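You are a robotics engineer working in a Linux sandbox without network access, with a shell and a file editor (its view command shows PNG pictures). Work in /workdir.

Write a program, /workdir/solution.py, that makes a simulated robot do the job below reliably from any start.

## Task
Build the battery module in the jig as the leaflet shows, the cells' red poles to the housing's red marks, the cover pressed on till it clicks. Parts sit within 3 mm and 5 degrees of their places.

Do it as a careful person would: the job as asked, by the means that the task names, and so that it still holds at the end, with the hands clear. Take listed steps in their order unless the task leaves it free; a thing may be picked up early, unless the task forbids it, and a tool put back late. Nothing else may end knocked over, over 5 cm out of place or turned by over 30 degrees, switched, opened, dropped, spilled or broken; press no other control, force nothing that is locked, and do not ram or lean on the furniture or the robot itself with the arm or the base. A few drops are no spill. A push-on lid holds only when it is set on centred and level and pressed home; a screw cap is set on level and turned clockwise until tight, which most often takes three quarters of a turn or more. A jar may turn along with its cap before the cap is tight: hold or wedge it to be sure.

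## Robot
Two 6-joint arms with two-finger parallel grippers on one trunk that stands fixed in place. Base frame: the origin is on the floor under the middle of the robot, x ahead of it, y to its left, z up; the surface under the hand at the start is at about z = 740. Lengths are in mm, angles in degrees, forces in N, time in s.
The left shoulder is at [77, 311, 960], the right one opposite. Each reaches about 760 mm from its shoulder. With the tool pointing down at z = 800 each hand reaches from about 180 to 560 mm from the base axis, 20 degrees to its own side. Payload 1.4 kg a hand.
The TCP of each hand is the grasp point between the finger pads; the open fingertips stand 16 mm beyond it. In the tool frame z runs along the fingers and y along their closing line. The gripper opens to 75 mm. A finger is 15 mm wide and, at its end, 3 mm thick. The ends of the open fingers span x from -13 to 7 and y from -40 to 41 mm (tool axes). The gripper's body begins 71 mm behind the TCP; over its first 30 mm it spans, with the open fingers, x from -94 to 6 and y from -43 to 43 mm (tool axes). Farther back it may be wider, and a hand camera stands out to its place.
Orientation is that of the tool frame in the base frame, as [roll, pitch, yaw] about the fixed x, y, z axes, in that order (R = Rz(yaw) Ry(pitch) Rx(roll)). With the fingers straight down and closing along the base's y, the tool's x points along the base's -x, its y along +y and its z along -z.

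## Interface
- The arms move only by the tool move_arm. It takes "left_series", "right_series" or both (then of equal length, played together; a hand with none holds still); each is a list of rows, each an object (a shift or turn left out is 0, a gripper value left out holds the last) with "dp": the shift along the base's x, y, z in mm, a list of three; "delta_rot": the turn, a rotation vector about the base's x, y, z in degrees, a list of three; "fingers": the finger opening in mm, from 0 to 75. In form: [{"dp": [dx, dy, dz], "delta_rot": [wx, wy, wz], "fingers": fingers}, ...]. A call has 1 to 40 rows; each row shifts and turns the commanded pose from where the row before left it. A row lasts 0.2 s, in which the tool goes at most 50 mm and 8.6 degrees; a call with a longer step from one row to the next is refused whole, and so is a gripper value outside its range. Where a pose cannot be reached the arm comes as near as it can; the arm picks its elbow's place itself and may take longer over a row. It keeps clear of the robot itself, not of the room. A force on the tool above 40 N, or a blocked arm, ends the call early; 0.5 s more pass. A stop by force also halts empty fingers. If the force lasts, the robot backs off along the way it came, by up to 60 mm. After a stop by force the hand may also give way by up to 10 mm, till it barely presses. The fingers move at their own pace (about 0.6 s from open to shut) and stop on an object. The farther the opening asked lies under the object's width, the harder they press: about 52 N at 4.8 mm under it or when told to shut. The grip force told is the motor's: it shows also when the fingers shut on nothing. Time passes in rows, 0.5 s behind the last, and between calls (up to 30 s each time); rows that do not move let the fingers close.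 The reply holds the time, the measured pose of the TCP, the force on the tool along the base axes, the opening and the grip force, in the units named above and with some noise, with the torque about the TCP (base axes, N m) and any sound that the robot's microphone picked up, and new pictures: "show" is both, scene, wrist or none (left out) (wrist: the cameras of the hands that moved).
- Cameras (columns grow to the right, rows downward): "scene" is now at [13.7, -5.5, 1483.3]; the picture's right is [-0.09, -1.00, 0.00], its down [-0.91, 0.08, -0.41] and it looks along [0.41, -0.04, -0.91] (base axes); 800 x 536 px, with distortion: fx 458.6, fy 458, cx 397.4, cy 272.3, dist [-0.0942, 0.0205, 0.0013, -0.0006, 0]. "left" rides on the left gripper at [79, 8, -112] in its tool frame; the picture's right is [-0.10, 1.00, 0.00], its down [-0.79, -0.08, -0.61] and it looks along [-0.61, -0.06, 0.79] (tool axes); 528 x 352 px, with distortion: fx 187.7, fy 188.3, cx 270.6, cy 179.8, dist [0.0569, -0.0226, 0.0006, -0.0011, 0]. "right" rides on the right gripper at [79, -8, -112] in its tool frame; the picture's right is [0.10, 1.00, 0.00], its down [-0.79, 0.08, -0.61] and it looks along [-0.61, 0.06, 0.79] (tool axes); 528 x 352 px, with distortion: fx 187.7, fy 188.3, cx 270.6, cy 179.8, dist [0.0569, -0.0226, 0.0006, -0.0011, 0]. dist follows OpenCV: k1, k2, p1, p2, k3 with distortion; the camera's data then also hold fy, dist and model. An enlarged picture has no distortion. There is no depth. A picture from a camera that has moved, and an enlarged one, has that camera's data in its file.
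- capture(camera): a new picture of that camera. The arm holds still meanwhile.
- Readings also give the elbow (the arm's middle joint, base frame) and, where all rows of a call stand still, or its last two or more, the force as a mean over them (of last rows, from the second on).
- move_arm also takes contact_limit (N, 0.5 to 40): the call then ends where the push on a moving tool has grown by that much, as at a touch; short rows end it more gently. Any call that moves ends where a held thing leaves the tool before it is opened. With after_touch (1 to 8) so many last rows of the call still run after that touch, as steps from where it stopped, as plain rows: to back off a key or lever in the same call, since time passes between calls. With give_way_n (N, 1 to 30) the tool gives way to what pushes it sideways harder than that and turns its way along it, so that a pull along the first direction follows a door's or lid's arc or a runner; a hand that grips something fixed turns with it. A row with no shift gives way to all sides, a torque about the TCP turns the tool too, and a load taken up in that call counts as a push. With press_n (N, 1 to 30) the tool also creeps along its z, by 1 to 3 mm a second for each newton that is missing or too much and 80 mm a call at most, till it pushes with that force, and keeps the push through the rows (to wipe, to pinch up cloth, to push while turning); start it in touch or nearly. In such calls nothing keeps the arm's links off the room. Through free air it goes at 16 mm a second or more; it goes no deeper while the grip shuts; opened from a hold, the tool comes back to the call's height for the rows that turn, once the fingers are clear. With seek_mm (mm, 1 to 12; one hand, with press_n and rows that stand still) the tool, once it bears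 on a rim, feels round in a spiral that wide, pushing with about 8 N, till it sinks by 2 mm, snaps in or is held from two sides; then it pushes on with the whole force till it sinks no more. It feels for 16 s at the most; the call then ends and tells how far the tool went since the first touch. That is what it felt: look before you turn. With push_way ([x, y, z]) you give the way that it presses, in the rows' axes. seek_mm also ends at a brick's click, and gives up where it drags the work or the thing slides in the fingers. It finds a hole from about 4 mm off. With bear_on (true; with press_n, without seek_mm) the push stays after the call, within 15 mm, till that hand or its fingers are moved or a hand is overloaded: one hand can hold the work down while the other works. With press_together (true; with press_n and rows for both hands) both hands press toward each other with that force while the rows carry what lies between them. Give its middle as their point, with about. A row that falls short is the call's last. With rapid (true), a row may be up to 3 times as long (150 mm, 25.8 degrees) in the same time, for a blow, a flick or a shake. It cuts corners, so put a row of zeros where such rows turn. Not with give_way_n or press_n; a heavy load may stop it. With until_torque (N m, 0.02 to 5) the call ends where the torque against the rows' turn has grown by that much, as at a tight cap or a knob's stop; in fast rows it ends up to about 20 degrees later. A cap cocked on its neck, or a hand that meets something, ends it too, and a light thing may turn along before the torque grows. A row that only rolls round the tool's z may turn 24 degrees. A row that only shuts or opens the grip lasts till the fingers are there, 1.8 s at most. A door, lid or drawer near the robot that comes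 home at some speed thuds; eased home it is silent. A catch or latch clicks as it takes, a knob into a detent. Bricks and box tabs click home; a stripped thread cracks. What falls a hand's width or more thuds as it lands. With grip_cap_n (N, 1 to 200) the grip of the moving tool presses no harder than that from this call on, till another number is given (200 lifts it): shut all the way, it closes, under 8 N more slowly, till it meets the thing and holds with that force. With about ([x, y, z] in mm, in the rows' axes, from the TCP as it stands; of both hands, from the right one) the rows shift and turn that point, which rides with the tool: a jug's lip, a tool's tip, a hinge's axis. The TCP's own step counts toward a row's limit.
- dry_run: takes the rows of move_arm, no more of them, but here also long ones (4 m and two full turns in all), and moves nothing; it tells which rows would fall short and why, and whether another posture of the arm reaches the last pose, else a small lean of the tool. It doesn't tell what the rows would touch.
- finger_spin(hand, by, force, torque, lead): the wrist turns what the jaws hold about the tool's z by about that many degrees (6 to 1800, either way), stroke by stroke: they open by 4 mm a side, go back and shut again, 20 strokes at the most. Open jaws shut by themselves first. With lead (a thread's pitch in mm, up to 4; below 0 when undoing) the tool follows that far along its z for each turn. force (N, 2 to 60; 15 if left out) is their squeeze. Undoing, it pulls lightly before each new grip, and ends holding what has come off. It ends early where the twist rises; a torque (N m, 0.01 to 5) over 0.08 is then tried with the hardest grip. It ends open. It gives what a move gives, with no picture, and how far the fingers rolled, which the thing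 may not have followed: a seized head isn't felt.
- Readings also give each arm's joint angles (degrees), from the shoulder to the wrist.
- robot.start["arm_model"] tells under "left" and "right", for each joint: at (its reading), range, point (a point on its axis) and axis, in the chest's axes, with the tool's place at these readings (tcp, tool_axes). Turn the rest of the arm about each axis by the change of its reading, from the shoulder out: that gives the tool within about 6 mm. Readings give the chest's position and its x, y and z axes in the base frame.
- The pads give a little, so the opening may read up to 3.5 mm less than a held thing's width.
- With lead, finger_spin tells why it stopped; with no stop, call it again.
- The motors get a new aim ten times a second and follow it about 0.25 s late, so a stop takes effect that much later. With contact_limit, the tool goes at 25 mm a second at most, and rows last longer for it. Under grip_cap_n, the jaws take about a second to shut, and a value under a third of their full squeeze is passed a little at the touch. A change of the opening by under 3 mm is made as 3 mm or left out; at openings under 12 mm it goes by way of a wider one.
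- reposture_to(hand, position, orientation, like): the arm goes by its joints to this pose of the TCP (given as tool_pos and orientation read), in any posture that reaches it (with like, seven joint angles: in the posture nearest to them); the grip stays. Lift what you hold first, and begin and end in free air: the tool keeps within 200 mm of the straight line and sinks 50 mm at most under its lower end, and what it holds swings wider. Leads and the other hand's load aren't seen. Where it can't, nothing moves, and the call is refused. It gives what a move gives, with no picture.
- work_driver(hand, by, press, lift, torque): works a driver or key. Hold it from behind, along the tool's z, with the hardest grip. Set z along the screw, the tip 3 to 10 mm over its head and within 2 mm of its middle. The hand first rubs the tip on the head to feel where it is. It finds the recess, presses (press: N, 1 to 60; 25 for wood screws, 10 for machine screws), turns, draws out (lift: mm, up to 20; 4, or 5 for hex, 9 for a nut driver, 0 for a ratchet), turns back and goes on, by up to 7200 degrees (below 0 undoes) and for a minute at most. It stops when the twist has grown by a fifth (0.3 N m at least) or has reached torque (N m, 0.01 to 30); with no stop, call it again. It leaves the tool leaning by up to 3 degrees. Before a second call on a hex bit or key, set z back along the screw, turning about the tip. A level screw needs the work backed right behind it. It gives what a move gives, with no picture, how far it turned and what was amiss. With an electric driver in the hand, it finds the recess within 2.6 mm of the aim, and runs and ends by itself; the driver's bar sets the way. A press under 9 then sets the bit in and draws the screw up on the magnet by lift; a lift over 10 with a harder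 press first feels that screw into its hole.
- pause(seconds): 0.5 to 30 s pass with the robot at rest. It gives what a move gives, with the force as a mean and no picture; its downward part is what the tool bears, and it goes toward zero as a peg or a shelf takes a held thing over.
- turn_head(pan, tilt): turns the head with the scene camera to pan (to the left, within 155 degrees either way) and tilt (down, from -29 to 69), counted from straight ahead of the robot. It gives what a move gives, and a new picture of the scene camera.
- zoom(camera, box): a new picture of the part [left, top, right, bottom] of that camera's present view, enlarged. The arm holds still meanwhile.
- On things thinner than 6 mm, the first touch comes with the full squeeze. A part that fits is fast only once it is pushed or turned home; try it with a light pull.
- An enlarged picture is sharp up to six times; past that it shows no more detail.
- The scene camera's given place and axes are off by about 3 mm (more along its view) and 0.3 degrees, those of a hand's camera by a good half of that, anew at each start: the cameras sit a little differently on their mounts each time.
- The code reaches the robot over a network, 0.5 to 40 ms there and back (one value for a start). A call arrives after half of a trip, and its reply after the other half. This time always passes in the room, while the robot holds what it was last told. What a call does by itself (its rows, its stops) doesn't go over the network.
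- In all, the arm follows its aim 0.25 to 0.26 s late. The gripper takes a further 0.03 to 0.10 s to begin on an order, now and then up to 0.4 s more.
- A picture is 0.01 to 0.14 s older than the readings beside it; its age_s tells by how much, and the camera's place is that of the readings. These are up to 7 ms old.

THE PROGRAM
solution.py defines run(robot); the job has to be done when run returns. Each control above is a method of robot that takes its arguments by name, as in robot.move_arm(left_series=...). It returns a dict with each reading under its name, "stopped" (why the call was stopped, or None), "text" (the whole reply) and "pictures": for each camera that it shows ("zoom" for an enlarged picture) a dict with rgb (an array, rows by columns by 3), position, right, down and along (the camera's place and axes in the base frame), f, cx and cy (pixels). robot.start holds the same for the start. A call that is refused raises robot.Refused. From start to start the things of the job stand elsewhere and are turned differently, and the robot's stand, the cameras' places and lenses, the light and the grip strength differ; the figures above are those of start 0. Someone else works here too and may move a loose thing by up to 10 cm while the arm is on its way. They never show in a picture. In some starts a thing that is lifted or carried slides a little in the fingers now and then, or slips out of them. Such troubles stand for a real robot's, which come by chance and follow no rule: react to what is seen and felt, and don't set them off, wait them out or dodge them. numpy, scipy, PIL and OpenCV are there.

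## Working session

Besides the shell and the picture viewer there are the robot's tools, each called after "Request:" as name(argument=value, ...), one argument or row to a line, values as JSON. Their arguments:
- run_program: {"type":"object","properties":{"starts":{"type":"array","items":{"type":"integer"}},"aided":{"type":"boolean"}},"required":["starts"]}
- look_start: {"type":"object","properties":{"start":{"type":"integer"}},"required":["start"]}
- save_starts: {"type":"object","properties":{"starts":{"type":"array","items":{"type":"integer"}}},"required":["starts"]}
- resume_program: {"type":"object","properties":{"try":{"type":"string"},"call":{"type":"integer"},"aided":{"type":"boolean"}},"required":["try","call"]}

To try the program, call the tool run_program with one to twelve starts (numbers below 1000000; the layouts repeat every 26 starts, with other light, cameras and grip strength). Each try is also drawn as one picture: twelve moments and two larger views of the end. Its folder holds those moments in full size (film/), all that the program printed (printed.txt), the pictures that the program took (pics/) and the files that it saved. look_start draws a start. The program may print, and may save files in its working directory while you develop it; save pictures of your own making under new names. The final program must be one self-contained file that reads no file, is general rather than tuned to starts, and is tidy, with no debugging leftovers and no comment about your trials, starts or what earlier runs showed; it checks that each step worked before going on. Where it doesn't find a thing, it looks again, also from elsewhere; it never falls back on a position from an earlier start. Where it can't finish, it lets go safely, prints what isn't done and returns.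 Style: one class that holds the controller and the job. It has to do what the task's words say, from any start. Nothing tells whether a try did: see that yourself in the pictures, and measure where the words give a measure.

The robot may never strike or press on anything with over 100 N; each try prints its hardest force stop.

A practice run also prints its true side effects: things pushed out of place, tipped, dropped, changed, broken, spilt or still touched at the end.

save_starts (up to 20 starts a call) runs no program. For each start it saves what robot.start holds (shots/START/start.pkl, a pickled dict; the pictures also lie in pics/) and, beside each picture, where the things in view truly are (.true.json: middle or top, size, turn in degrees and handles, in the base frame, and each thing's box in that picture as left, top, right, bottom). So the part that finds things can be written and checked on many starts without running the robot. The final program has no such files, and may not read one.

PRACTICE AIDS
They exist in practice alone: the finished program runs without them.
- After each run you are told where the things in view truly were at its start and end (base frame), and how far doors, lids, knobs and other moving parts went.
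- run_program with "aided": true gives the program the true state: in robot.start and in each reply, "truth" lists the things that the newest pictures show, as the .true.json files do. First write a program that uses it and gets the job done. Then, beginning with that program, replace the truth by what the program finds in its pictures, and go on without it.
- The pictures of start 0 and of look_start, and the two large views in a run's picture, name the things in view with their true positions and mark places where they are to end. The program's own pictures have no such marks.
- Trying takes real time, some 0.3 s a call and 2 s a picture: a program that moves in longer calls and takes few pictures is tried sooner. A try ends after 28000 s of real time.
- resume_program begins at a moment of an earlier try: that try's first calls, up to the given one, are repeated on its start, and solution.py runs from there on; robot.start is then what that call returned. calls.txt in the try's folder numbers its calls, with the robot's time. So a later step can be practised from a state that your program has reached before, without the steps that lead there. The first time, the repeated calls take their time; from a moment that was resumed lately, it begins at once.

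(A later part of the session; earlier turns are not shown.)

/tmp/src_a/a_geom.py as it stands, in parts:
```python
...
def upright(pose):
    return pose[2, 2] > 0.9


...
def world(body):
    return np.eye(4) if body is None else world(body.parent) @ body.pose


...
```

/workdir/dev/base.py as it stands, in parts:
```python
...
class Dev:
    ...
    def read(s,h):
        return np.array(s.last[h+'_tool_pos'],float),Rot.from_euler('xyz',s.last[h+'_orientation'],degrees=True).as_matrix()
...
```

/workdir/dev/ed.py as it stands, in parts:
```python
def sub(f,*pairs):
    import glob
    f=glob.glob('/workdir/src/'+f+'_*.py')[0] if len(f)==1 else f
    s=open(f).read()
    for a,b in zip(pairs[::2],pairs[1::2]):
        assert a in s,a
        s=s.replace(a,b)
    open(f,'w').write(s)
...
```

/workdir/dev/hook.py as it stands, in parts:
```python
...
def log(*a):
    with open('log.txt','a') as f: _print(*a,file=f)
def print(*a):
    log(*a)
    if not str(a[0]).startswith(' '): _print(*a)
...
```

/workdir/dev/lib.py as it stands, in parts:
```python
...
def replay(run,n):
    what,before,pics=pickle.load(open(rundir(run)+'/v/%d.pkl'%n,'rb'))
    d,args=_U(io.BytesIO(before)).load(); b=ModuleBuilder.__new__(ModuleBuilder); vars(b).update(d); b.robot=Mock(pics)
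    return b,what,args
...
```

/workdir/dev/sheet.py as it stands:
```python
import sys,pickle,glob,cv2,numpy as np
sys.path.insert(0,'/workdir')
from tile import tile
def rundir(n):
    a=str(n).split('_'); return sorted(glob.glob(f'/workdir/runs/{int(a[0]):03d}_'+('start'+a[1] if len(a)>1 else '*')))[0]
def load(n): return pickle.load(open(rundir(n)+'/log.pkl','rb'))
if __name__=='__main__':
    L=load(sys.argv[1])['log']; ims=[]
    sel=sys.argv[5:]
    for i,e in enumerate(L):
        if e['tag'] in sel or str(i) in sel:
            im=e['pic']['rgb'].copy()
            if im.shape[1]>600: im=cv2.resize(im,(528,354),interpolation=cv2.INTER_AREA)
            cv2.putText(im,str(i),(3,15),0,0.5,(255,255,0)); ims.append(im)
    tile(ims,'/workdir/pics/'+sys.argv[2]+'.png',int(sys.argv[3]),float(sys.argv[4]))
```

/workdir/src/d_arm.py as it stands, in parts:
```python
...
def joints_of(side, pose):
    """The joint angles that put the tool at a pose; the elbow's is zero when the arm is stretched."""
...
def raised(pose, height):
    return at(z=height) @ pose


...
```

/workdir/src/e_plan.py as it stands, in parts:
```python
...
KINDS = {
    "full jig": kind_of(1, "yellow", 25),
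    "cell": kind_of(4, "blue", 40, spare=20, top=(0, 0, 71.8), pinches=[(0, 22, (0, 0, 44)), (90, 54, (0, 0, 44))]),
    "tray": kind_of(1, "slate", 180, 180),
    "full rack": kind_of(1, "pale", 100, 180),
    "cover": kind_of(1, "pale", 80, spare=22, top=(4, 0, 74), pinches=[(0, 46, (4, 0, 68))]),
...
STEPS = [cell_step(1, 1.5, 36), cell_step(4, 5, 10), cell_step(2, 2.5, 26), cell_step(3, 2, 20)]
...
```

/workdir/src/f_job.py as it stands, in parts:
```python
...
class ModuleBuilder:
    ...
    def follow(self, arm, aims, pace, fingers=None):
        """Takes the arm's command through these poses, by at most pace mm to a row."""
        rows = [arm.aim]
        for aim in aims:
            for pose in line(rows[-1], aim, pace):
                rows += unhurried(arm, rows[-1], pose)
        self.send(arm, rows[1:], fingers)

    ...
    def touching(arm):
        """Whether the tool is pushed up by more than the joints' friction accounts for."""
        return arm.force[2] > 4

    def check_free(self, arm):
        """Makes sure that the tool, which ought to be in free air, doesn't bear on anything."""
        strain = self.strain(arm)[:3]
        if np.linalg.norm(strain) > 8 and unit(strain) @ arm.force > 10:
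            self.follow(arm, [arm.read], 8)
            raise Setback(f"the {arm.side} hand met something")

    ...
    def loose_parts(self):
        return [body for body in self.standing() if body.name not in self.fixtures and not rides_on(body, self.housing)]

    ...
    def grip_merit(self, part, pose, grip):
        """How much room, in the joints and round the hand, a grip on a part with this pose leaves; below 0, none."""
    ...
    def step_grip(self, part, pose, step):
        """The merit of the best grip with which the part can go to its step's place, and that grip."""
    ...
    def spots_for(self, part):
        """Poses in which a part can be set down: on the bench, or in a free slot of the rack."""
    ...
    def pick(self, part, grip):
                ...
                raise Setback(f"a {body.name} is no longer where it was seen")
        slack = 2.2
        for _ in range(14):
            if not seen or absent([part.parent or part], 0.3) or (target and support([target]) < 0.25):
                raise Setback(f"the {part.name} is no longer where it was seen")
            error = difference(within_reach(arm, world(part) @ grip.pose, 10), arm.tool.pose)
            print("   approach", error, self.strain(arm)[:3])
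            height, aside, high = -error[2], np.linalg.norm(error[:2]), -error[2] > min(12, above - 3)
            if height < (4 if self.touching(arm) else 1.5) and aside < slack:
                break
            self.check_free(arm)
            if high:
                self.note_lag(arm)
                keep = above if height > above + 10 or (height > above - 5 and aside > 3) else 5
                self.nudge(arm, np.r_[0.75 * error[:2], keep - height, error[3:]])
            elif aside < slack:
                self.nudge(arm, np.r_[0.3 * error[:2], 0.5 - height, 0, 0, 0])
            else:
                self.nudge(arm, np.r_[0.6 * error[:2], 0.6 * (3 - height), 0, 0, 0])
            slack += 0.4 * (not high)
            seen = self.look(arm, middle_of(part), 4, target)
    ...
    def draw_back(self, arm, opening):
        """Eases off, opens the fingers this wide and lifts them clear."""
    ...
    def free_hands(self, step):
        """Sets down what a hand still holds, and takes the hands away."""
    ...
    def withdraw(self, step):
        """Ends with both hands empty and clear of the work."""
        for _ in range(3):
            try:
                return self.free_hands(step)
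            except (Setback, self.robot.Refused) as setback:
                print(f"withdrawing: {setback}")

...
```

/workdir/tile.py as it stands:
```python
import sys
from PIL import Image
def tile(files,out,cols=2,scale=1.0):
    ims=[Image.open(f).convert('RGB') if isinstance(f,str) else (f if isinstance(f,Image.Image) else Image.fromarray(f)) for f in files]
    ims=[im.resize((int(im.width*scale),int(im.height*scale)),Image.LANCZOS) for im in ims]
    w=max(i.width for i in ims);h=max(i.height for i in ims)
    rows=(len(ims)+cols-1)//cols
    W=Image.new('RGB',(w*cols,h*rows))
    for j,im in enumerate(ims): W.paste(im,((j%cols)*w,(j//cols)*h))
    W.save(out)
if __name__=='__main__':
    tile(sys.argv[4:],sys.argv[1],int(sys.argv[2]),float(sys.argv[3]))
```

```bash
cd /workdir && cat n.sh l.sh; cat dev/hook.py; cat dev/lib.py; cat dev/mkdrop.py; cat dev/ed.py; ./l.sh 32_3 'frame' 'board' | head -80
```

```text
#!/bin/bash
# n.sh RUN from to [grep -v] : one line per look+action, without bystanders' supports
W=300 ./m.sh "$1" "$2" "$3" "$4" | sed -E 's/ [a-z]+:[0-9.]+\/[0-9]+( [a-z]+:[0-9.]+\/[0-9]+)* ([a-z]+\*?:[0-9.]+\/[0-9]+ \|)/ \2/' | python3 -c "
import sys,re
out=''
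for l in sys.stdin:
    l=l.strip()
    def small(m):
        v=[float(x) for x in m[2].split()]
        return '' if max(map(abs,v))<${TH:-1.6} else m[1]+'['+' '.join('%d'%round(x) for x in v)+'] '
    l=re.sub(r'(tool|part)\[([^\]]*)\] ?',small,l).replace('| ','')
    out+=(' ' if re.match('(lower|approach|bring|placed)',l) else '\n')+re.sub(r'^(l|a|b)(ower|pproach|ring) ',r'\1',l)
print(re.sub(r' over \S+','',out))"
#!/bin/bash
# l.sh RUN 'from' 'to' [grep -v pattern]
d=$(python -c "import sys;sys.path.insert(0,'/workdir/dev');from sheet import rundir;print(rundir('$1'))")
sed -n "/== $2/,/== ${3:-zzz}/p" $d/log.txt | grep -Ev "${4:-^\$}" | sed -E 's/ +/ /g; s/\[ /[/g; s/\. /  /g; s/ +/ /g; s/ follow//' | cut -c1-${W:-200}


# ======================================================================== DEV HOOKS
import pickle, time, os, traceback, sys, io
np.set_printoptions(precision=1,suppress=True,linewidth=220)
_refine=refine; _N=[0]; _S=[None]
def _draw(s):
    im=np.clip(s.view.rgb,0,255); im=(255*(im/255)**.75).astype(np.uint8)
    p,g=misfit(s); px=project(s.view,p)
    for (u,v),ok in zip(px,np.abs(g)<4*s.noise): cv2.circle(im,(int(u*16),int(v*16)),14,(0,255,255) if ok else (255,0,255),-1,cv2.LINE_AA,4)
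    if s.view.camera.name!='scene': im=im[::-1,::-1]
    else: im=im[:,130:670]
    return cv2.resize(im,(int(im.shape[1]*354/im.shape[0]),354),interpolation=cv2.INTER_AREA)
class _P(pickle.Pickler):
    def persistent_id(s,o):
        if type(o) is Record:
            for k,m in MODELS.items():
                if o is m: return k
class _U(pickle.Unpickler):
    def persistent_load(s,k): return MODELS[k]
def _dumps(o):
    f=io.BytesIO(); _P(f).dump(o); return f.getvalue()
def refine(*a):
    _S[0]=_refine(*a); return _S[0]
_print=print
def log(*a):
    with open('log.txt','a') as f: _print(*a,file=f)
def print(*a):
    log(*a)
    if not str(a[0]).startswith(' '): _print(*a)
_TN={'cell':'prismatic cell','separator':'cell separator','frame':'pole frame','board':'sense board','bar':'bus bar','red pillar':'red terminal pillar','black pillar':'black terminal pillar','cover':'vented cover'}
class _R:
    def __init__(s,r,n): s.r=r; s.n=n; s.start=r.start; s.Refused=r.Refused; s.pics=[]; s.truth=r.start.get('truth')
    def __getattr__(s,k):
        def f(**kw):
            s.n+=1; r=getattr(s.r,k)(**kw)
            if r.get('truth'): s.truth=r['truth']
            if k=='zoom':
                p=r['pictures']['zoom']; s.pics.append({**p,'kw':kw,'truth':r.get('truth'),'rgb':cv2.imencode('.jpg',p['rgb'],[1,95,cv2.IMWRITE_JPEG_SAMPLING_FACTOR,cv2.IMWRITE_JPEG_SAMPLING_FACTOR_444])[1]})
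            if k=='move_arm':
                h='left' if 'left_series' in kw else 'right'
                extra=[l for l in r['text'].split('\n') if l and not l.startswith(('left_','right_','left joints','right joints','clock','chest','head','truth'))]
                log('     c%d'%s.n,sys._getframe(3).f_code.co_name,sys._getframe(4).f_code.co_name,h[0],len(kw[h+'_series']),np.array(r[h+'_tool_pos']),'F',np.array(r[h+'_ft_force']),'w',r[h+'_width'],r[h+'_grip_force'],r['stopped'] or '',*[e[:200] for e in extra])
            return r
        return f
def _vs_truth(b,truth):
    if isinstance(truth,dict): truth=truth.get('things')
    c=[t for t in truth or [] if t['name']==_TN.get(b.name) and 'centre' in t]
    if not c: return ''
    t=min(c,key=lambda t:np.linalg.norm(middle_of(b)-t['centre']))
    return 'T%s'%np.r_[middle_of(b)-t['centre'],wrap(yaw_of(world(b))-t.get('yaw',0)-90,KINDS[b.name].period),t.get('tilt',0)].round(0)
def _sup(b): return '%s:%.2f/%d'%(b.name[:4].strip()+('*' if b.parent and b.parent.name=='tool' else ''),support([b]),b.shown.sum())
class Dev(ModuleBuilder):
    def __init__(s,robot):
        if RESUME: s.robot=robot; s.reply=robot.start
        else: super().__init__(robot)
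    def send(s,arm,aims,fingers=None):
        try: super().send(arm,aims,fingers)
        finally:
            with open('moves.pkl','ab') as f: pickle.dump(dict(n=s.robot.n,side=arm.side,aims=aims,read=arm.read,F=s.reply[arm.side+'_ft_force'],T=s.reply[arm.side+'_torque'],q=s.reply[arm.side+'_joint angles'],who=[sys._getframe(k).f_code.co_name for k in (1,2,3)],clock=s.reply['clock']),f)
    def _state(s):
        d={k:v for k,v in vars(s).items() if k not in('robot','reply')}; d['n']=s.robot.n
        d['lenses']={k:{**v,'rgb':np.zeros(v['rgb'].shape[:2]+(0,))} for k,v in s.lenses.items()}
        return d
    def _save(s,what,before):
        _N[0]+=1; os.makedirs('v',exist_ok=True)
        if KEEP: pickle.dump((what,before,s.robot.pics),open('v/%d.pkl'%_N[0],'wb'))
        if _S[0]:
            im=np.ascontiguousarray(np.hstack([_draw(x) for x in _S[0]])); cv2.putText(im,str(_N[0]),(3,15),0,.5,(255,255,0))
            cv2.imwrite('v/%d.jpg'%_N[0],im[...,::-1])
        return '      #%d'%_N[0]
    def look(s,arm,point,doubt,target=None,from_head=False):
        before=_dumps((s._state(),(arm,point,doubt,target,from_head))); keep=s.robot.pics; s.robot.pics=[]; part=arm.held or target
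        t0,p0,c0=arm.tool.pose,part and part.pose,time.process_time()
        seen=super().look(arm,point,doubt,target,from_head); c0=time.process_time()-c0
        log(s._save('look',before),'d%d'%doubt,'' if seen else 'UNSEEN',*[_sup(b) for b in seen if b is not part and b.shown.sum()>15],_sup(part) if part else '','|',
            *['%s%s'%(n,d) for n,d in [('tool',difference(arm.tool.pose,t0))]+([('part',difference(part.pose,p0))] if part else []) if np.abs(d).max()>.7],_vs_truth(part,s.robot.truth) if part else '','%.1fs'%c0 if c0>2 else '')
        s.robot.pics=keep+s.robot.pics if s._stock else []
        return seen
    _stock=False
    def examine(s,name,camera,spot):
        c0=time.process_time(); b=super().examine(name,camera,spot)
        log('      examine',name,camera.name,np.round(spot[:2]),_sup(b),'%.2f'%b.score,twist_of(b.pose),'%.1fs'%(time.process_time()-c0)); return b
    def take_stock(s):
        s.park(*s.arms.values()); before=_dumps((s._state(),())); s.robot.pics=[]; Dev._stock=True
        try: super().take_stock()
        finally:
            Dev._stock=False; _S[0]=None; log(s._save('take_stock',before),'stock',len(s.robot.pics),'pictures')
        truth=[t for p in s.robot.pics for t in ((p['truth'].get('things') if isinstance(p['truth'],dict) else p['truth']) or [])]
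        for b in s.things:
            if not b.parent or b.name=='separator': log('   has',b.name,twist_of(world(b)),_sup(b) if hasattr(b,'shown') else '',_vs_truth(b,truth))
        if any(map(s.missing,KINDS)): print('MISSING',*filter(s.missing,KINDS))
    def get_ready(s):
        if RESUME:
            import base64,zlib
            d=_U(io.BytesIO(zlib.decompress(base64.b64decode(RESUME)))).load(); s.robot.n=d.pop('n'); vars(s).update(d)
        else: super().get_ready()
    def choose(s,step):
        if step.label==UNTIL: raise KeyboardInterrupt
        c0=time.process_time(); before=_dumps((s._state(),(step,))); part,grip,spot=super().choose(step); s.robot.pics=[]; _S[0]=None
        log(s._save('choose',before),'choose',twist_of(world(part)),grip.side,'merit %.1f'%s.grip_merit(part,world(part),grip),'q',joints_of(grip.side,world(part)@grip.pose),'' if spot is None else 'FERRY %s'%twist_of(spot),'%.1fs'%(time.process_time()-c0))
        return part,grip,spot
    def do_step(s,step):
        if step.label in s.placed: return True
        a=s.arms['right']; p=a.parked; s.send(a,[a.aim]); a.parked=p
        open('state_%s.pkl'%step.label.replace(' ',''),'wb').write(_dumps(s._state()))
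        log('==',step.label,'call',s.robot.n,'t',int(time.time()-_T0)); Dev.label=step.label
        return super().do_step(step)
_T0=time.time()
def run(robot):
    d=Dev(_R(robot,0))
    try: d.build()
    except KeyboardInterrupt: d.park(*d.arms.values())
    except Exception: print(traceback.format_exc()[-900:])
    log('real',time.time()-_T0)
import sys,pickle,json,os,time,glob
sys.path.insert(0,'/workdir/dev'); sys.path.insert(0,'/workdir')
for f in sorted(glob.glob('/workdir/src/[a-e]_*.py')): exec(compile(open(f).read(),f,'exec'))
from sheet import load,rundir
from tile import tile
np.set_printoptions(precision=2,suppress=True,linewidth=200)
def draw(s,scale=1):
    im=cv2.resize(np.clip(s.view.rgb,0,255).astype(np.uint8),None,fx=scale,fy=scale,interpolation=cv2.INTER_CUBIC)
    p,g=misfit(s); px=(project(s.view,p)+.5)*scale-.5
    for (u,v),ok in zip(px,np.abs(g)<4*s.noise): cv2.circle(im,(int(u*16),int(v*16)),16,(0,255,255) if ok else (255,0,255),-1,cv2.LINE_AA,4)
    return im
def redraw(v,b,sc,scale=1):
    s=sample_edges(v,b,sc); match_edges(s,3); return draw(s,scale)
def pic(run,n):
    f=glob.glob(rundir(run)+'/pics/%03d_*.png'%n)[0]; j=json.load(open(f[:-3]+'json')); j=j.get('camera',j) if isinstance(j.get('camera'),dict) else j
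    return dict(j,rgb=cv2.imread(f)[...,::-1])
def hview(run,n):
    p=pic(run,n); return view_of(p,body_of("scene",None,camera_pose(p)),880)
class _U(pickle.Unpickler):
    def persistent_load(s,k): return MODELS[k]
def fit(run,n):
    vs,b,sc,u=_U(open(rundir(run)+'/v/%d.pkl'%n,'rb')).load()
    for v in vs: v.rgb=cv2.imdecode(v.rgb,1).astype(np.float32)
    for v in vs: v.vivid=vivid(v.rgb); v.scale=v.f/(880 if v.camera.name=='scene' else 170)
    for v in vs: v.mat=widened(~widened(~colour_mask(v.rgb, "green"), 3), 25) | (v.camera.name == "scene")
    return vs,b,sc,u
def state(run,l): return _U(open(rundir(run)+'/state_%s.pkl'%l,'rb')).load()
# ---- replay of saved calls (new hook)
_f='/workdir/src/f_job.py'; exec(compile(open(_f).read(),_f,'exec'))
import io
class Mock:
    Refused=KeyError
    def __init__(s,pics): s.pics=list(pics); s.used=[]
    def zoom(s,camera,box):
        c=[p for p in s.pics if p['kw']['camera']==camera]
        p=min(c,key=lambda p:np.abs(np.array(p['kw']['box'])-box).sum()); s.used.append(p)
        return {'pictures':{'zoom':{**p,'rgb':cv2.imdecode(p['rgb'],1)}}}
def replay(run,n):
    what,before,pics=pickle.load(open(rundir(run)+'/v/%d.pkl'%n,'rb'))
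    d,args=_U(io.BytesIO(before)).load(); b=ModuleBuilder.__new__(ModuleBuilder); vars(b).update(d); b.robot=Mock(pics)
    return b,what,args
def builder(run,label):
    b=ModuleBuilder.__new__(ModuleBuilder); vars(b).update(state(run,label)); return b
_refine0=refine; LAST=[None]
def refine(*a):
    LAST[0]=_refine0(*a); return LAST[0]
def sup(b): return '%s:%.2f/%d'%(b.name[:4].strip()+('*' if b.parent and b.parent.name=='tool' else ''),support([b]),b.shown.sum())
"""mkdrop.py start=label,label ... -> dev/drop.py (practice only: opens the fingers in a carry)"""
import sys,pickle
D={}
for a in sys.argv[1:]:
    s,l=a.split('='); D[tuple(pickle.load(open('/workdir/shots/%s/start.pkl'%s,'rb'))['left_tool_pos'])]=l.split(',')
open('/workdir/dev/drop.py','w').write('''
_D=%r
_travel=Dev.travel
def _tr(s,arm,goal,fingers=None):
    if not hasattr(Dev,'drops'): Dev.drops=list(_D[min(_D,key=lambda p:np.abs(np.array(p)-s.robot.start['left_tool_pos']).sum())])
    if arm.held and Dev.label in Dev.drops:
        Dev.drops.remove(Dev.label); s.glide(arm,at(-10,15,65)@arm.tool.pose,20); s.set_fingers(arm,70); s.set_fingers(arm,0)
    return _travel(s,arm,goal,fingers)
Dev.travel=_tr
'''%D)
def sub(f,*pairs):
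    import glob
    f=glob.glob('/workdir/src/'+f+'_*.py')[0] if len(f)==1 else f
    s=open(f).read()
    for a,b in zip(pairs[::2],pairs[1::2]):
        assert a in s,a
        s=s.replace(a,b)
    open(f,'w').write(s)
def between(f,a,b,new):
    import glob
    f=glob.glob('/workdir/src/'+f+'_*.py')[0] if len(f)==1 else f
    s=open(f).read(); i=s.index(a); j=s.index(b,i+1) if b else len(s)
    open(f,'w').write(s[:i]+new+s[j:])
== frame call 834 t 1283
 #267 choose [628.3 -268.6 739.6 -0 0.1 -163.8] right merit 9.2 q [4.1 85.5 0 91.3 -14.6 77.5] 0.0s
 c835 travel l 32 [251.5 479.4 917.8] F [-3.6 -4 -1.4] w 74.9 0.1 
 c836 travel r 38 [653.6 -262.2 802.4] F [-0.1 1.1 1.6] w 17.5 0.0 
 #268 d14 tray:0.60/94 cove:0.70/33 red:0.95/69 blac:0.87/27 boar:0.95/116 fram:0.88/472 | tool[-2 2.7 3.4 -1 1 -0.1] part[1.6 0.7 0.1 -0 -0 -0.1] T[-10 3 -0 0 0.] 
 approach [8.6 -1.6 -46.9 0.8 0.4 -1.1] [0 0 0.]
 c839 nudge r 11 [660.5 -262.5 769.8] F [-12.4 -0.6 1.6] w 17.5 0.1 
 #269 d4 tray:0.08/21 fram:0.87/229 | tool[-1.2 0.7 -0.5 -0 -0.2 0.2] T[-11 4 -1 0 0.] 
 approach [2.3 -1.3 -14 0.4 -0 -0 ] [0.5 0.9 -0.8]
 c841 nudge r 4 [662 -264.6 760 ] F [-12 -1.3 2.5] w 17.5 0.1 
 #270 d4 tray:0.34/25 fram:0.79/226 | tool[-1.7 0.4 0.3 -0.1 -0.1 0.7] part[-1.6 0.2 0.1 -0 0 0.7] T[-12 4 -0 1 0.] 
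 approach [0.7 0.8 -4.5 0 0.1 0.3] [-0.2 -1.1 -0.8]
 c843 nudge r 2 [664.1 -264.3 759 ] F [-12.3 0.3 4.9] w 17.5 0.1 
 #271 d4 tray:0.38/25 cove:0.45/16 fram:0.82/223 | tool[-1 -0.1 0.7 0 -0.1 0.3] part[1 0.2 0.1 -0 -0 0.2] T[-13 4 -0 1 0.] 
 approach [0.6 0.9 -4.1 -0 0.6 0.4] [1.7 -1 2.2]
 c845 nudge r 2 [665.9 -263.6 758.3] F [-7.2 0.5 8.1] w 17.5 0.0 
 #272 d4 tray:0.48/23 fram:0.83/218 | tool[-1.3 -0 0.3 -0 -0.1 0.7] part[0.8 0.5 -0.3 0 -0 0.7] T[-15 4 -1 2 0.] 
 approach [0.3 0.8 -4.2 0 -0.9 0.6] [3.3 -0.6 5.2]
 c847 nudge r 2 [669.2 -263.6 757.4] F [-9.8 -1.4 8.9] w 17.1 0.0 
 #273 d4 tray:0.64/18 fram:0.84/213 | tool[-1.5 0.3 0.6 -0 -0 0.6] part[2.1 0.1 -0.3 -0 0 0.5] T[-17 4 -1 2 0.] 
 approach [0.5 0.9 -4.2 -0.2 -0.2 0.9] [6.5 -0.9 8 ]
 c849 nudge r 2 [671.8 -263 756.8] F [-11.1 -0.1 13.8] w 17.1 0.0 
 #274 d4 fram:0.84/211 | tool[-1.6 -0.4 0.6 0.1 0 0.6] part[1.3 0 0.1 -0 0 0.6] T[-19 4 -1 3 0.] 
 approach [0.7 0.9 -4.2 -0.4 0.5 1.1] [9 -0.5 11.1]
 c851 nudge r 2 [676.3 -262.8 756.4] F [-0.2 -0.2 13.7] w 17.1 0.0 
 #275 d4 fram:0.89/225 | tool[-2.8 0.2 0.2 -0 -0.1 0.9] part[2.2 0.2 -0.2 0 -0 0.9] T[-22 3 -1 4 0.] 
 approach [0.6 0.9 -4.4 -0.5 -0.6 1.4] [13.3 -0.6 14.4]
 c853 nudge r 2 [678.9 -261.8 755.3] F [-9.4 -0.7 18.2] w 17.1 0.1 
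 #276 d4 fram:0.90/225 | tool[-1.6 -0.6 1 -0 -0.1 0.8] part[1.4 0.2 -0.1 -0 0 0.8] T[-23 3 -1 5 0.] 
 approach [0.8 1 -4.4 -0.9 0.2 2 ] [15.7 0.1 17.3]
 c855 nudge r 2 [683 -261.6 754.7] F [-9.2 -0.6 19.2] w 17.1 0.1 
 #277 d4 fram:0.82/231 | tool[-2.5 0 0.5 0 -0.2 1 ] part[2 0 -0 0 0 1.] T[-26 3 -1 6 0.] 
 approach [1.1 1.1 -4.5 -1.3 1 2.5] [19.6 0 20.6]
 c857 nudge r 2 [686.3 -261.2 754.1] F [-8.6 -0.7 20.7] w 17.1 0.0 
 #278 d4 fram:0.81/239 | tool[-1.8 0.5 -0.1 0.1 -0.1 0.5] part[1.7 0.9 -0.6 0 -0 0.4] T[-29 3 -2 7 0.] 
 approach [1.4 1.2 -4.5 -1.8 1.9 2.9] [22.5 0.1 24 ]
 c859 nudge r 2 [691.6 -260.6 753.3] F [-7.7 -0.8 21.8] w 16.7 0.0 
 #279 d4 fram:0.83/237 | tool[-3.8 -0.5 0.7 0 0 0.2] part[1.7 0.2 -0.1 -0 0 0.2] T[-33 3 -2 7 0.] 
 approach [1.3 1.3 -4.7 -1.8 0.9 3.1] [27.4 0.3 27.2]
 c861 nudge r 2 [696.5 -259.8 752.9] F [-6.9 -0.5 22.7] w 16.7 0.0 
 #280 d4 fram:0.83/220 | tool[-4.1 -0.9 0.3 -0.1 -0.1 -0.8] part[0.7 0.2 -0 0 -0 -0.9] T[-37 2 -2 6 0.] 
 approach [1.7 1.4 -4.7 -2 2 2.8] [31.9 0.8 31 ]
 c863 check_free r 6 [704.6 -261.1 758.3] F [-12.3 -0.2 4.7] w 17.5 0.1 
frame: the right hand met something
 c864 draw_back r 2 [707.8 -261.4 759.3] F [0.7 -0.5 3 ] w 17.5 0.0 
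 c865 set_fingers draw_back r 2 [710.3 -261 761.1] F [-3.2 0.4 2.4] w 23.2 0.0 
 c866 draw_back r 6 [706.2 -261.4 771.1] F [2 0.5 -4.1] w 23.2 0.0 
 c867 glide r 2 [706.5 -261.5 785.1] F [13 1.1 -2.1] w 60.4 0.0 
 c868 travel r 40 [311.7 -437 911.7] F [4.1 -1.4 -0.4] w 74.9 0.0 
 c869 travel r 4 [250.5 -478.3 914 ] F [3.1 -2.5 0.6] w 74.9 0.1 
 examine frame scene [662 -257.] fram:0.90/247 0.86 [674.4 -264.5 739.6 0 0 14.7] 0.6s
 #281 stock 12 pictures
 has full jig [505.9 -49.5 747.4 -0 0 -0.2] full:0.00/0 
 has housing [506.3 -49.9 747.6 -0 0 -0.1] hous:0.00/0 
 has tray [494.5 -291.5 748 0 0 -0.2] tray:0.00/0 
 has full rack [609.9 183.7 747.7 -0 0 -0.3] full:0.90/216 
 has separator [505.4 -23.4 763.5 -0 -0.1 -0.1] sepa:0.87/27 T[-11 -0 -1 -1 0.]
 has separator [505.5 -50.2 763.6 0 -0.1 -0.5] sepa:0.81/33 T[-11 1 -1 -0 0.]
 has separator [505.5 -77.3 763.6 -0 0 -1.3] sepa:0.46/24 T[-11 1 -1 -1 0.]
 has cover [642.7 -425 739.1 0.1 0 18.1] cove:0.82/481 T[-12 4 -1 0 0.]
 has bar [479.4 -354.8 747.9 0 0 -9.2] bar:0.89/81 T[-11 3 -0 -0 0.]
 has bar [480.5 -294.6 747.9 0 0 10.2] bar:0.90/77 T[-11 2 -0 0 0.]
 has bar [474.8 -220.5 747.9 0 -0 -5 ] bar:0.84/81 T[-10 2 -0 0 0.]
 has red pillar [517.8 -327 748 -0 -0 -11.5] red:0.93/52 T[-11 3 1 3 0.]
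 has black pillar [517.7 -376.6 748 -0 0 11.6] blac:0.92/48 T[-11 3 1 -3 0.]
 has board [518.5 -242.9 754.9 0 0 -0.1] boar:0.97/146 T[-10 2 -0 -0 0.]
 has frame [674.4 -264.5 739.6 0 0 14.7] fram:0.90/247 T[-13 3 -0 -0 0.]
 #282 choose [674.4 -264.5 739.6 0 0 14.7] right merit 10.5 q [2.4 85.5 0 97.8 14.7 -102.7] 0.1s
 c882 travel r 40 [649.5 -278.1 801.9] F [-0.5 0.6 2.2] w 16.7 0.1 
 #283 d14 tray:0.85/22 cove:0.88/28 boar:0.83/25 fram:0.83/343 | tool[-2.2 0.6 3 -0.7 0.1 -1.3] part[1 0.7 -0.8 -0 -0 -0.2] T[-12 3 -1 -1 0.] 
 approach [7.8 -0.7 -47.1 0.7 -0.6 0 ] [0 0 0.]
 c885 nudge r 11 [656 -280.1 769.1] F [-12.5 0.2 1.6] w 16.7 0.0 
 #284 d4 fram:0.90/233 | tool[-0 1.7 -0.5 0.3 0.3 0.2] T[-12 3 -1 -1 0.] 
 approach [1.5 -0.9 -13.8 0.2 -0.3 -0 ] [0.7 -1.4 -0.7]
 c887 nudge r 3 [657.1 -280.1 760.4] F [-8.7 0.3 2 ] w 16.7 0.0 
 #285 d4 fram:0.89/245 | T[-12 3 -1 -1 0.] 
 approach [0.4 -0.6 -5.1 -0.1 -0.2 -0.2] [-0.1 0.6 0.1]
 c889 nudge r 2 [658 -280.1 756.6] F [-7.1 0.4 2.2] w 16.7 0.2 
 #286 d4 fram:0.89/240 | T[-12 3 -1 -1 0.] 
 approach [-0.3 -0.5 -1.5 -0.1 -0.1 -0.1] [0.7 0.8 1 ]
```

```bash
cd /workdir && cat src/b_models.py && cat dev/show.py && cd dev && python show.py 32_3 1.6 270 272 && ls pics | head -3
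```

```text
# ------------------------------------------------------------------------- the things of the job
# A part's origin lies in the middle of its underside, a plate's in the middle of its top face.
# x runs from the module's front (the side with the marks) to its back, y along the row of cells.

MAT, METAL, DARK, BLACK = (52, 106, 80), (165, 165, 168), (58, 60, 64), (36, 36, 36)
RED, YELLOW, WHITE, BLUE = (185, 38, 38), (205, 190, 20), (205, 205, 195), (32, 92, 175)
GREY, ORANGE, COPPER, GREEN = (172, 176, 180), (225, 108, 28), (130, 62, 28), (38, 104, 62)
GOLD, BEIGE, SLATE, STEEL = (180, 145, 65), (222, 217, 183), (92, 95, 99), (190, 190, 192)
PITCH, POLE_X, PIN_Y, RACK_PITCH = 27.0, 17.0, 36.0, 45.0
CELL_YS = PITCH * np.array([1.5, 0.5, -0.5, -1.5])
RACK_SLOTS = [at(y=k * RACK_PITCH) for k in (-1, 0, 1)]
SIGNS = (-1, 1)


def plate(half_x, half_y, colour):
    solids = [block(half_x, half_y, (-8, 0), colour, 1.6)]
    for i, j in product(SIGNS, SIGNS):
        x, y = i * (half_x - 8), j * (half_y - 8)
        solids += [post(x, y, [(3.5, 0), (3.5, 0.7), (2.7, 1.5)], (150, 150, 148)),
                   post(x, y, [(1.7, 1.5), (1.7, 1.6)], BLACK)]
    return solids


def jig_solids():
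    solids = plate(58, 88, METAL) + [block((-54.7, -44), 34.85, (0, 0.1), YELLOW)]
    for i, j in product(SIGNS, SIGNS):
        solids += [block((i * 18.6, i * 40.3), (j * 59.1, j * 66.4), (0, 11.8), DARK, 1),
                   block((i * 33, i * 40.3), (j * 45, j * 59.1), (0, 11.8), DARK, 1)]
    return solids


def housing_solids():
    solids = [block(28, 52, (0, 4), (22, 22, 24))]
    end_wall = ((58, 0), (58, 100.3), (55, 101.5), (52, 100.3), (52, 0))
    side_wall = ((32, 0), (32, 43.6), (28.8, 43.6), (27.7, 42.4), (27.7, 0))
    for s in SIGNS:
        solids += [solid([(x, s * y, z) for x in (-27.4, 27.4) for y, z in end_wall], DARK),
                   solid([(s * x, y, z) for y in (-58, 58) for x, z in side_wall], DARK)]
    solids += [block(28, around(k * PITCH, 1.4), (4, 15.5), BLACK) for k in (-1, 0, 1)]
    solids += [block((-32.2, -32), around(y, 5.1), around(31.2, 1.15), (255, 255, 255)) for y in CELL_YS]
    for y in CELL_YS[::2]:
        solids += [block((-32.1, -32), around(y, 8.1), around(31.2, 8.1), (225, 50, 50)),
                   block((-32.2, -32), around(y, 1.15), around(31.2, 5.1), (255, 255, 255))]
    return solids


def rack_solids():
    return plate(40, 70, METAL) + [block(22, around(k * RACK_PITCH + s * 5.25, 3), (0, 14.2), BLACK, 1.3)
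                                   for k in (-1, 0, 1) for s in SIGNS]


def separator_solids(y=0.0):
    return [block(26.8, around(y, 1.8), (0, 57.8), BEIGE)]


def tray_solids():
    return plate(52, 115, SLATE) + [block(around(22.2, 5.5), around(48.75, 38.5), (0, 7), None)]


def cell_solids():
    solids = [block(27.1, 11, (0, 71.6), BLUE, 0.55), block(26, 10.1, (70, 71.65), (150, 150, 153)),
              post(0, 0, [(4, 71), (4, 71.8)], (120, 120, 115))]
    for x, colour in ((-POLE_X, RED), (POLE_X, BLACK)):
        solids += [block(around(x, 6), 6, (70, 74.4), colour, 0.6),
                   post(x, 0, [(3.5, 73.4), (3.5, 83.6), (2.2, 85)], STEEL)]
    return solids


def frame_solids():
    webs = np.r_[51, (CELL_YS[:, None] + (6.9, -6.9)).ravel(), -51].reshape(-1, 2)
    solids = [block(10.1, 51, (0, 2.9), WHITE)] + [block(23.9, ys, (0, 2.9), WHITE) for ys in webs]
    for s in SIGNS:
        solids += [block((s * 23.9, s * 28), 51, (0, 2.9), WHITE), block((s * 25.1, s * 28), 51, (2.1, 12), WHITE, 0.8),
                   post(0, s * PIN_Y, [(2, 2.9), (2, 8.9), (0.3, 10.6)], WHITE)]
    return solids


def board_solids():
    solids = [block(7.7, 42, (0, 1.2), GREEN, holes=[(0, s * PIN_Y, 2.7) for s in SIGNS]),
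              block(6.5, (5, 27), (1.2, 13.3), (225, 225, 225), 0.9), block(4, (7, 25), (13.3, 13.4), BLACK),
              block(4.5, (-12.5, -3.5), (1.2, 2.4), BLACK)]
    return solids + [block(around(s * 4, 1.4), around(-17 - 3.6 * k, 0.9), (1.2, 2), GOLD if k % 2 else BLACK)
                     for s in SIGNS for k in range(4)]


def bar_solids():
    return [block(6.7, 20.4, (0, 2.7), COPPER, holes=[(0, s * PITCH / 2, 4.3) for s in SIGNS]),
            block(6.8, 5.5, (2.9, 18), ORANGE, 2)]


def pillar_solids(colour):
    return [post(0, 0, [(6.8, 0), (6.8, 31.5), (5, 33.3)], colour), post(0, 0, [(4, 33.3), (4, 33.6)], GOLD),
            post(0, 0, [(2, 33.3), (2, 33.7)], BLACK)]


def cover_solids():
    holes = [(-POLE_X, y, 9.1) for y in CELL_YS[[0, 3]]]
    solids = [block(32, 61.5, (58, 61), GREY, holes=holes), block(around(4.1, 10), 23, (61, 74), GREY, 1.9),
              block((-32.1, -32), (-10.1, 46), (11.75, 47.8), (225, 232, 225)),
              solid([(x, y, z) for x in (-32.2, -32) for y, z in ((-46.7, 18.3), (-21.6, 18.3), (-34.2, 41.4))], BLACK)]
    for s, hole, colour in zip((1, -1), holes, (RED, BLACK)):
        solids += [block((s * 29, s * 32), 61.5, (0, 58), GREY), block(29, (s * 58.5, s * 61.5), (47.7, 58), GREY),
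                   solid(np.vstack([ring(*hole[:2], 12.6, z) for z in (61, 61.1)]), colour, [hole])]
    return solids + [block(around(4.1 + 3.5 * k, 0.9), 18, (74, 74.1), BLACK) for k in (-1.5, -0.5, 0.5, 1.5)]


def finger_solids(side):
    """A finger in the tool's frame, from sections: z, least and greatest x, inner and outer y."""
    sections = [(14.6, -6, 6.1, 0, 2.4), (-15.6, -28, 9.2, -0.1, 5.6), (-30, -34.7, 8.6, -0.4, 11.7),
                (-52, -59.3, 8, 1.9, 22.3), (-75, -94, 8, 1.9, 25)]
    return [solid([(x, side * y, z) for z, *limits in sections[k:k + 2] for x in limits[:2] for y in limits[2:]],
                  (45, 45, 45) if k < 3 else None) for k in range(4)]


def palm_solids():
    """The gripper's body, the wrist, the camera's bracket and the camera."""
    return [block((-94, 6), 45, (-101, -71), None), post(-44, 0, [(38, -200), (38, -101)], None),
            block((-10, 75), 15, (-140, -118), None), block((72, 108), 24, (-142, -108), None)]


MODELS = {name: model_of(solids) for name, solids in {
    "jig": jig_solids(), "housing": housing_solids(), "full jig": jig_solids() + housing_solids(),
    "rack": rack_solids(), "tray": tray_solids(), "cell": cell_solids(),
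    "full rack": sum((separator_solids(k * RACK_PITCH) for k in (-1, 0, 1)), rack_solids()),
    "separator": separator_solids(), "frame": frame_solids(), "board": board_solids(),
    "bar": bar_solids(), "red pillar": pillar_solids(RED), "black pillar": pillar_solids(BLACK),
    "cover": cover_solids(), "finger +": finger_solids(1), "finger -": finger_solids(-1), "palm": palm_solids(),
    "link": [block(42, 42, (-40, 300), None)],
}.items()}
"""show.py RUN scale n[:view[:x0,y0,x1,y1]] ... -> pics/a.png (look replayed with the present code)"""
from lib import *
run,scale=sys.argv[1],float(sys.argv[2]); ims=[]
for a in sys.argv[3:]:
    if '_' in a: run=a; continue
    a=a.split(':'); b,what,args=replay(run,int(a[0])); seen=b.look(*args); s=LAST[0][int(a[1]) if len(a)>1 and a[1] else 0]
    print(a[0],*[sup(x) for x in s.bodies if x.shown.sum()>10])
    im=draw(s,scale)
    if s.view.camera.name!='scene': im=im[::-1,::-1]
    if len(a)>2:
        x0,y0,x1,y1=[int(float(t)*scale) for t in a[2].split(',')]; im=im[y0:y1,x0:x1]
    im=np.ascontiguousarray((255*(im/255)**.8).astype(np.uint8)); cv2.putText(im,a[0],(3,15),0,.5,(255,255,0)); ims.append(im)
h=max(i.shape[0] for i in ims); cv2.imwrite('/workdir/pics/a.png',np.hstack([np.pad(i,((0,h-i.shape[0]),(0,3),(0,0))) for i in ims])[...,::-1])
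270 tray:0.36/24 cove:0.50/14 fram:0.79/227
272 tray:0.52/23 cove:0.56/14 fram:0.83/217ls: cannot access 'pics': No such file or directory
```

View /workdir/pics/a.png

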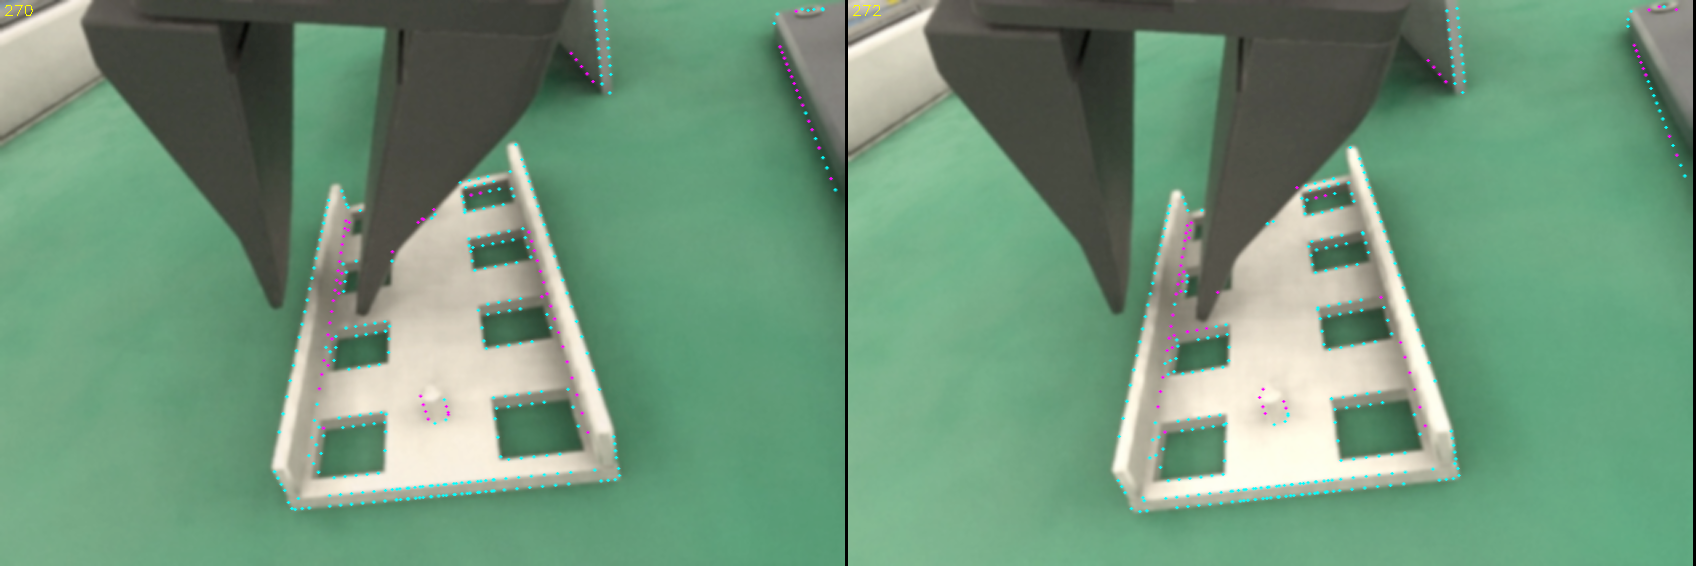

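```bash
cd /workdir/dev && cat > e1.py <<'EOF'
from ed import *
sub('f','''            if height < (4 if self.touching(arm) else 1.5) and aside < slack:
                break
            self.check_free(arm)
            if high:
''','''            if height < (7 if self.touching(arm) else 1.5) and aside < slack:
                break
            self.check_free(arm)
            if self.touching(arm):
                self.follow(arm, [raised(arm.read, 3)], 3)
            elif high:
''','''        for _ in range(3):
            try:
                return self.free_hands(step)
''','''        for attempt in range(4):
            try:
                for arm in self.arms.values():
                    if arm.held and attempt == 3:
                        self.draw_back(arm, arm.opening + 10)
                return self.free_hands(step)
''')
EOF
python e1.py; cat > t40.py <<'EOF'
from lib import *
import re
for run,name in (('32_6','separator'),('32_0','separator'),('32_3','bar'),('32_1','cover'),('32_2','board')):
    L=open(rundir(run)+'/log.txt').read()
    ns=re.findall(r'#(\d+) stock',L)
    b,what,args=replay(run,int(ns[-1]))
    print(run,ns[-3:],[l for l in L.split('\n') if l.startswith(name)][:3])
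    for p in b.loose_parts():
        if p.name!=name: continue
        pose=world(p); print(' ',p.name,pose[:3,3],'z axis',pose[:3,2],'x',pose[:3,0],upright(pose))
        if upright(pose): continue
        step=[s for s in STEPS if s.name==name][0]
        gs=sorted([(b.grip_merit(p,pose,g),i) for i,g in enumerate(KINDS[name].grips)])[::-1][:6]
        for m,i in gs:
            g=KINDS[name].grips[i]; t=pose@g.pose; print('    %.1f'%m,g.side,g.width,'toolz in part',g.pose[:3,2],'world',t[:3,2],'q',joints_of(g.side,t))
        spots=b.spots_for(p); w=np.array([b.step_grip(p,s,step)[0] for s in spots]); print('   spots',len(spots),np.sort(w)[::-1][:6])
EOF
python t40.py
```

```text
32_6 ['251', '252', '253'] ['separator 3: the separator slipped out of the fingers', 'separator 3: no separator is in sight and within reach', 'separator 3: no separator is in sight and within reach']
  separator [609.31 314.08 742.42] z axis [-0.03 -1.    0.03] x [ 1.   -0.03 -0.03] False
    -18.0 right 53.6 toolz in part [-0.   -0.5  -0.87] world [ 0.01  0.85 -0.53] q [ 39.24  92.88   0.    41.14  40.61 -30.44]
    -18.0 right 53.6 toolz in part [-0.   -0.71 -0.71] world [ 0.    0.68 -0.73] q [ 41.5   89.26   0.    58.83  30.77 -37.26]
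    -18.0 right 53.6 toolz in part [-0.   -0.87 -0.5 ] world [-0.01  0.47 -0.88] q [ 43.94  87.33   0.    72.65  20.26 -40.42]
    -18.0 right 53.6 toolz in part [-0.   -0.97 -0.26] world [-0.02  0.23 -0.97] q [ 46.35  86.79   0.    84.31   9.83 -41.05]
    -18.0 right 53.6 toolz in part [-0. -1. -0.] world [-0.03 -0.03 -1.  ] q [ 48.56  87.41   0.    94.95  -0.06 -39.8 ]
    -18.0 right 53.6 toolz in part [-0.   -0.97  0.26] world [-0.03 -0.29 -0.96] q [ 50.47  88.96   0.   105.34  -9.13 -36.94]
   spots 78 [14.25 14.25 14.18 14.18 14.11 14.11]
32_0 ['237', '238', '239'] ['separator 1: the separator slipped out of the fingers', 'separator 3: no separator is in sight and within reach', 'separator 3: no separator is in sight and within reach']
  separator [715.44  74.72 749.97] z axis [ 0.8   0.59 -0.1 ] x [-0.6   0.8  -0.09] False
    -18.0 right 53.6 toolz in part [-0.   -0.26  0.97] world [ 0.77  0.53 -0.36] q [29.29 98.48  0.   12.44  5.11 -7.47]
    -18.0 right 53.6 toolz in part [-0.   -0.5   0.87] world [ 0.68  0.44 -0.58] q [29.93 92.81  0.   32.99  2.49 -8.16]
    -18.0 right 53.6 toolz in part [-0.   -0.71  0.71] world [ 0.55  0.32 -0.77] q [30.51 88.99  0.   51.65 -0.07 -8.07]
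    -18.0 right 53.6 toolz in part [-0.   -0.87  0.5 ] world [ 0.38  0.18 -0.91] q [31.   87.05  0.   68.47 -2.35 -7.35]
    -18.0 right 53.6 toolz in part [-0.   -0.97  0.26] world [ 0.18  0.02 -0.98] q [31.36 86.71  0.   83.75 -4.23 -6.14]
    -18.0 right 53.6 toolz in part [-0. -1.  0.] world [-0.03 -0.13 -0.99] q [31.6  87.62  0.   97.85 -5.65 -4.6 ]
   spots 78 [14.25 14.25 14.18 14.18 14.11 14.11]
32_3 ['402', '405', '408'] ['bar 1: the bar slipped out of the fingers', 'bar 1: a bar is no longer where it was seen', 'bar 2: no bar is in sight and within reach']
  bar [ 447.27 -212.31  755.15] z axis [ 0.98 -0.18  0.03] x [-0.03 -0.01  1.  ] False
    14.8 right 11 toolz in part [-0.97  0.    0.26] world [ 0.28 -0.03 -0.96] q [12.25 37.13 91.53 35.62 -5.36 22.16]
    14.8 right 41 toolz in part [-0.97  0.    0.26] world [ 0.28 -0.03 -0.96] q [12.59 36.23 93.21 34.88 -5.45 22.48]
    14.4 right 11 toolz in part [-0.87  0.    0.5 ] world [ 0.52 -0.08 -0.85] q [ 15.28  30.   109.28  11.41 -12.3   22.85]
    14.4 right 41 toolz in part [-0.87  0.    0.5 ] world [ 0.52 -0.08 -0.85] q [ 15.71  29.22 110.71  10.84 -12.51  23.24]
    14.3 right 41 toolz in part [-1.  0.  0.] world [ 0.03  0.01 -1.  ] q [10.1  47.68 72.35 58.14  0.47 20.61]
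    14.3 right 11 toolz in part [-1.  0.  0.] world [ 0.03  0.01 -1.  ] q [ 9.82 48.78 70.22 59.17  0.48 20.34]
   spots 108 [14.65 14.65 14.58 14.58 14.53 14.53]
32_1 ['471', '472', '473'] ['cover: the cover slipped out of the fingers', 'cover: no cover is in sight and within reach', 'cover: no cover is in sight and within reach']
  cover [ 692.03 -314.29  772.2 ] z axis [-0.44 -0.9  -0.  ] x [-0. -0.  1.] False
    -18.0 right 46 toolz in part [-0.87  0.    0.5 ] world [-0.22 -0.45 -0.87] q [ -2.63  83.83   0.   109.18 -27.13 116.88]
    -18.0 right 46 toolz in part [-0.97  0.    0.26] world [-0.11 -0.23 -0.97] q [ -6.79  82.69   0.   102.39 -14.   110.2 ]
    -18.0 right 46 toolz in part [-1.  0.  0.] world [ 0.  0. -1.] q [-11.2   82.93   0.    97.04   0.12 105.17]
    -18.0 right 46 toolz in part [-0.97  0.   -0.26] world [ 0.12  0.23 -0.97] q [-15.5   84.55   0.    92.53  14.85 101.24]
    -18.0 right 46 toolz in part [-0.87  0.   -0.5 ] world [ 0.22  0.45 -0.86] q [-19.33  87.47   0.    88.46  29.88  98.12]
    -18.0 right 46 toolz in part [-0.71  0.   -0.71] world [ 0.31  0.63 -0.71] q [-22.34  91.42   0.    84.55  44.99  95.69]
   spots 108 [14.45 14.43 14.35 14.35 14.27 14.25]
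32_2 ['344', '345', '346'] ['board: the board slipped out of the fingers', 'board: no board is in sight and within reach', 'board: no board is in sight and within reach']
  board [ 519.74 -232.14  761.3 ] z axis [ 0.01  0.02 -1.  ] x [-0.99 -0.16 -0.01] False
    12.5 right 22 toolz in part [-0.26  0.    0.97] world [ 0.26  0.06 -0.96] q [ 9.95 48.7  70.48 45.16  0.85  1.07]
    7.3 right 22 toolz in part [-0.5   0.    0.87] world [ 0.5   0.1  -0.86] q [10.07 38.97 93.27 17.1   0.49  1.35]
    6.6 right 22 toolz in part [-0.  0.  1.] world [ 0.01  0.02 -1.  ] q [ 9.89 65.83 37.65 75.86  1.1   0.74]
    1.5 right 22 toolz in part [-0.71  0.    0.71] world [ 0.7   0.13 -0.7 ] q [ 10.24  35.79 110.8  -12.24  -0.     1.55]
    -18.0 right 22 toolz in part [0.26 0.   0.97] world [-0.25 -0.02 -0.97] q [  9.86  86.9    0.   107.45   1.25   0.41]
    -18.0 left 22 toolz in part [-0.26  0.    0.97] world [ 0.26  0.06 -0.96] q [  55.45   87.25    0.     86.89  -14.57 -116.29]
   spots 108 [14.56 14.5  14.47 14.45 14.41 14.35]
```

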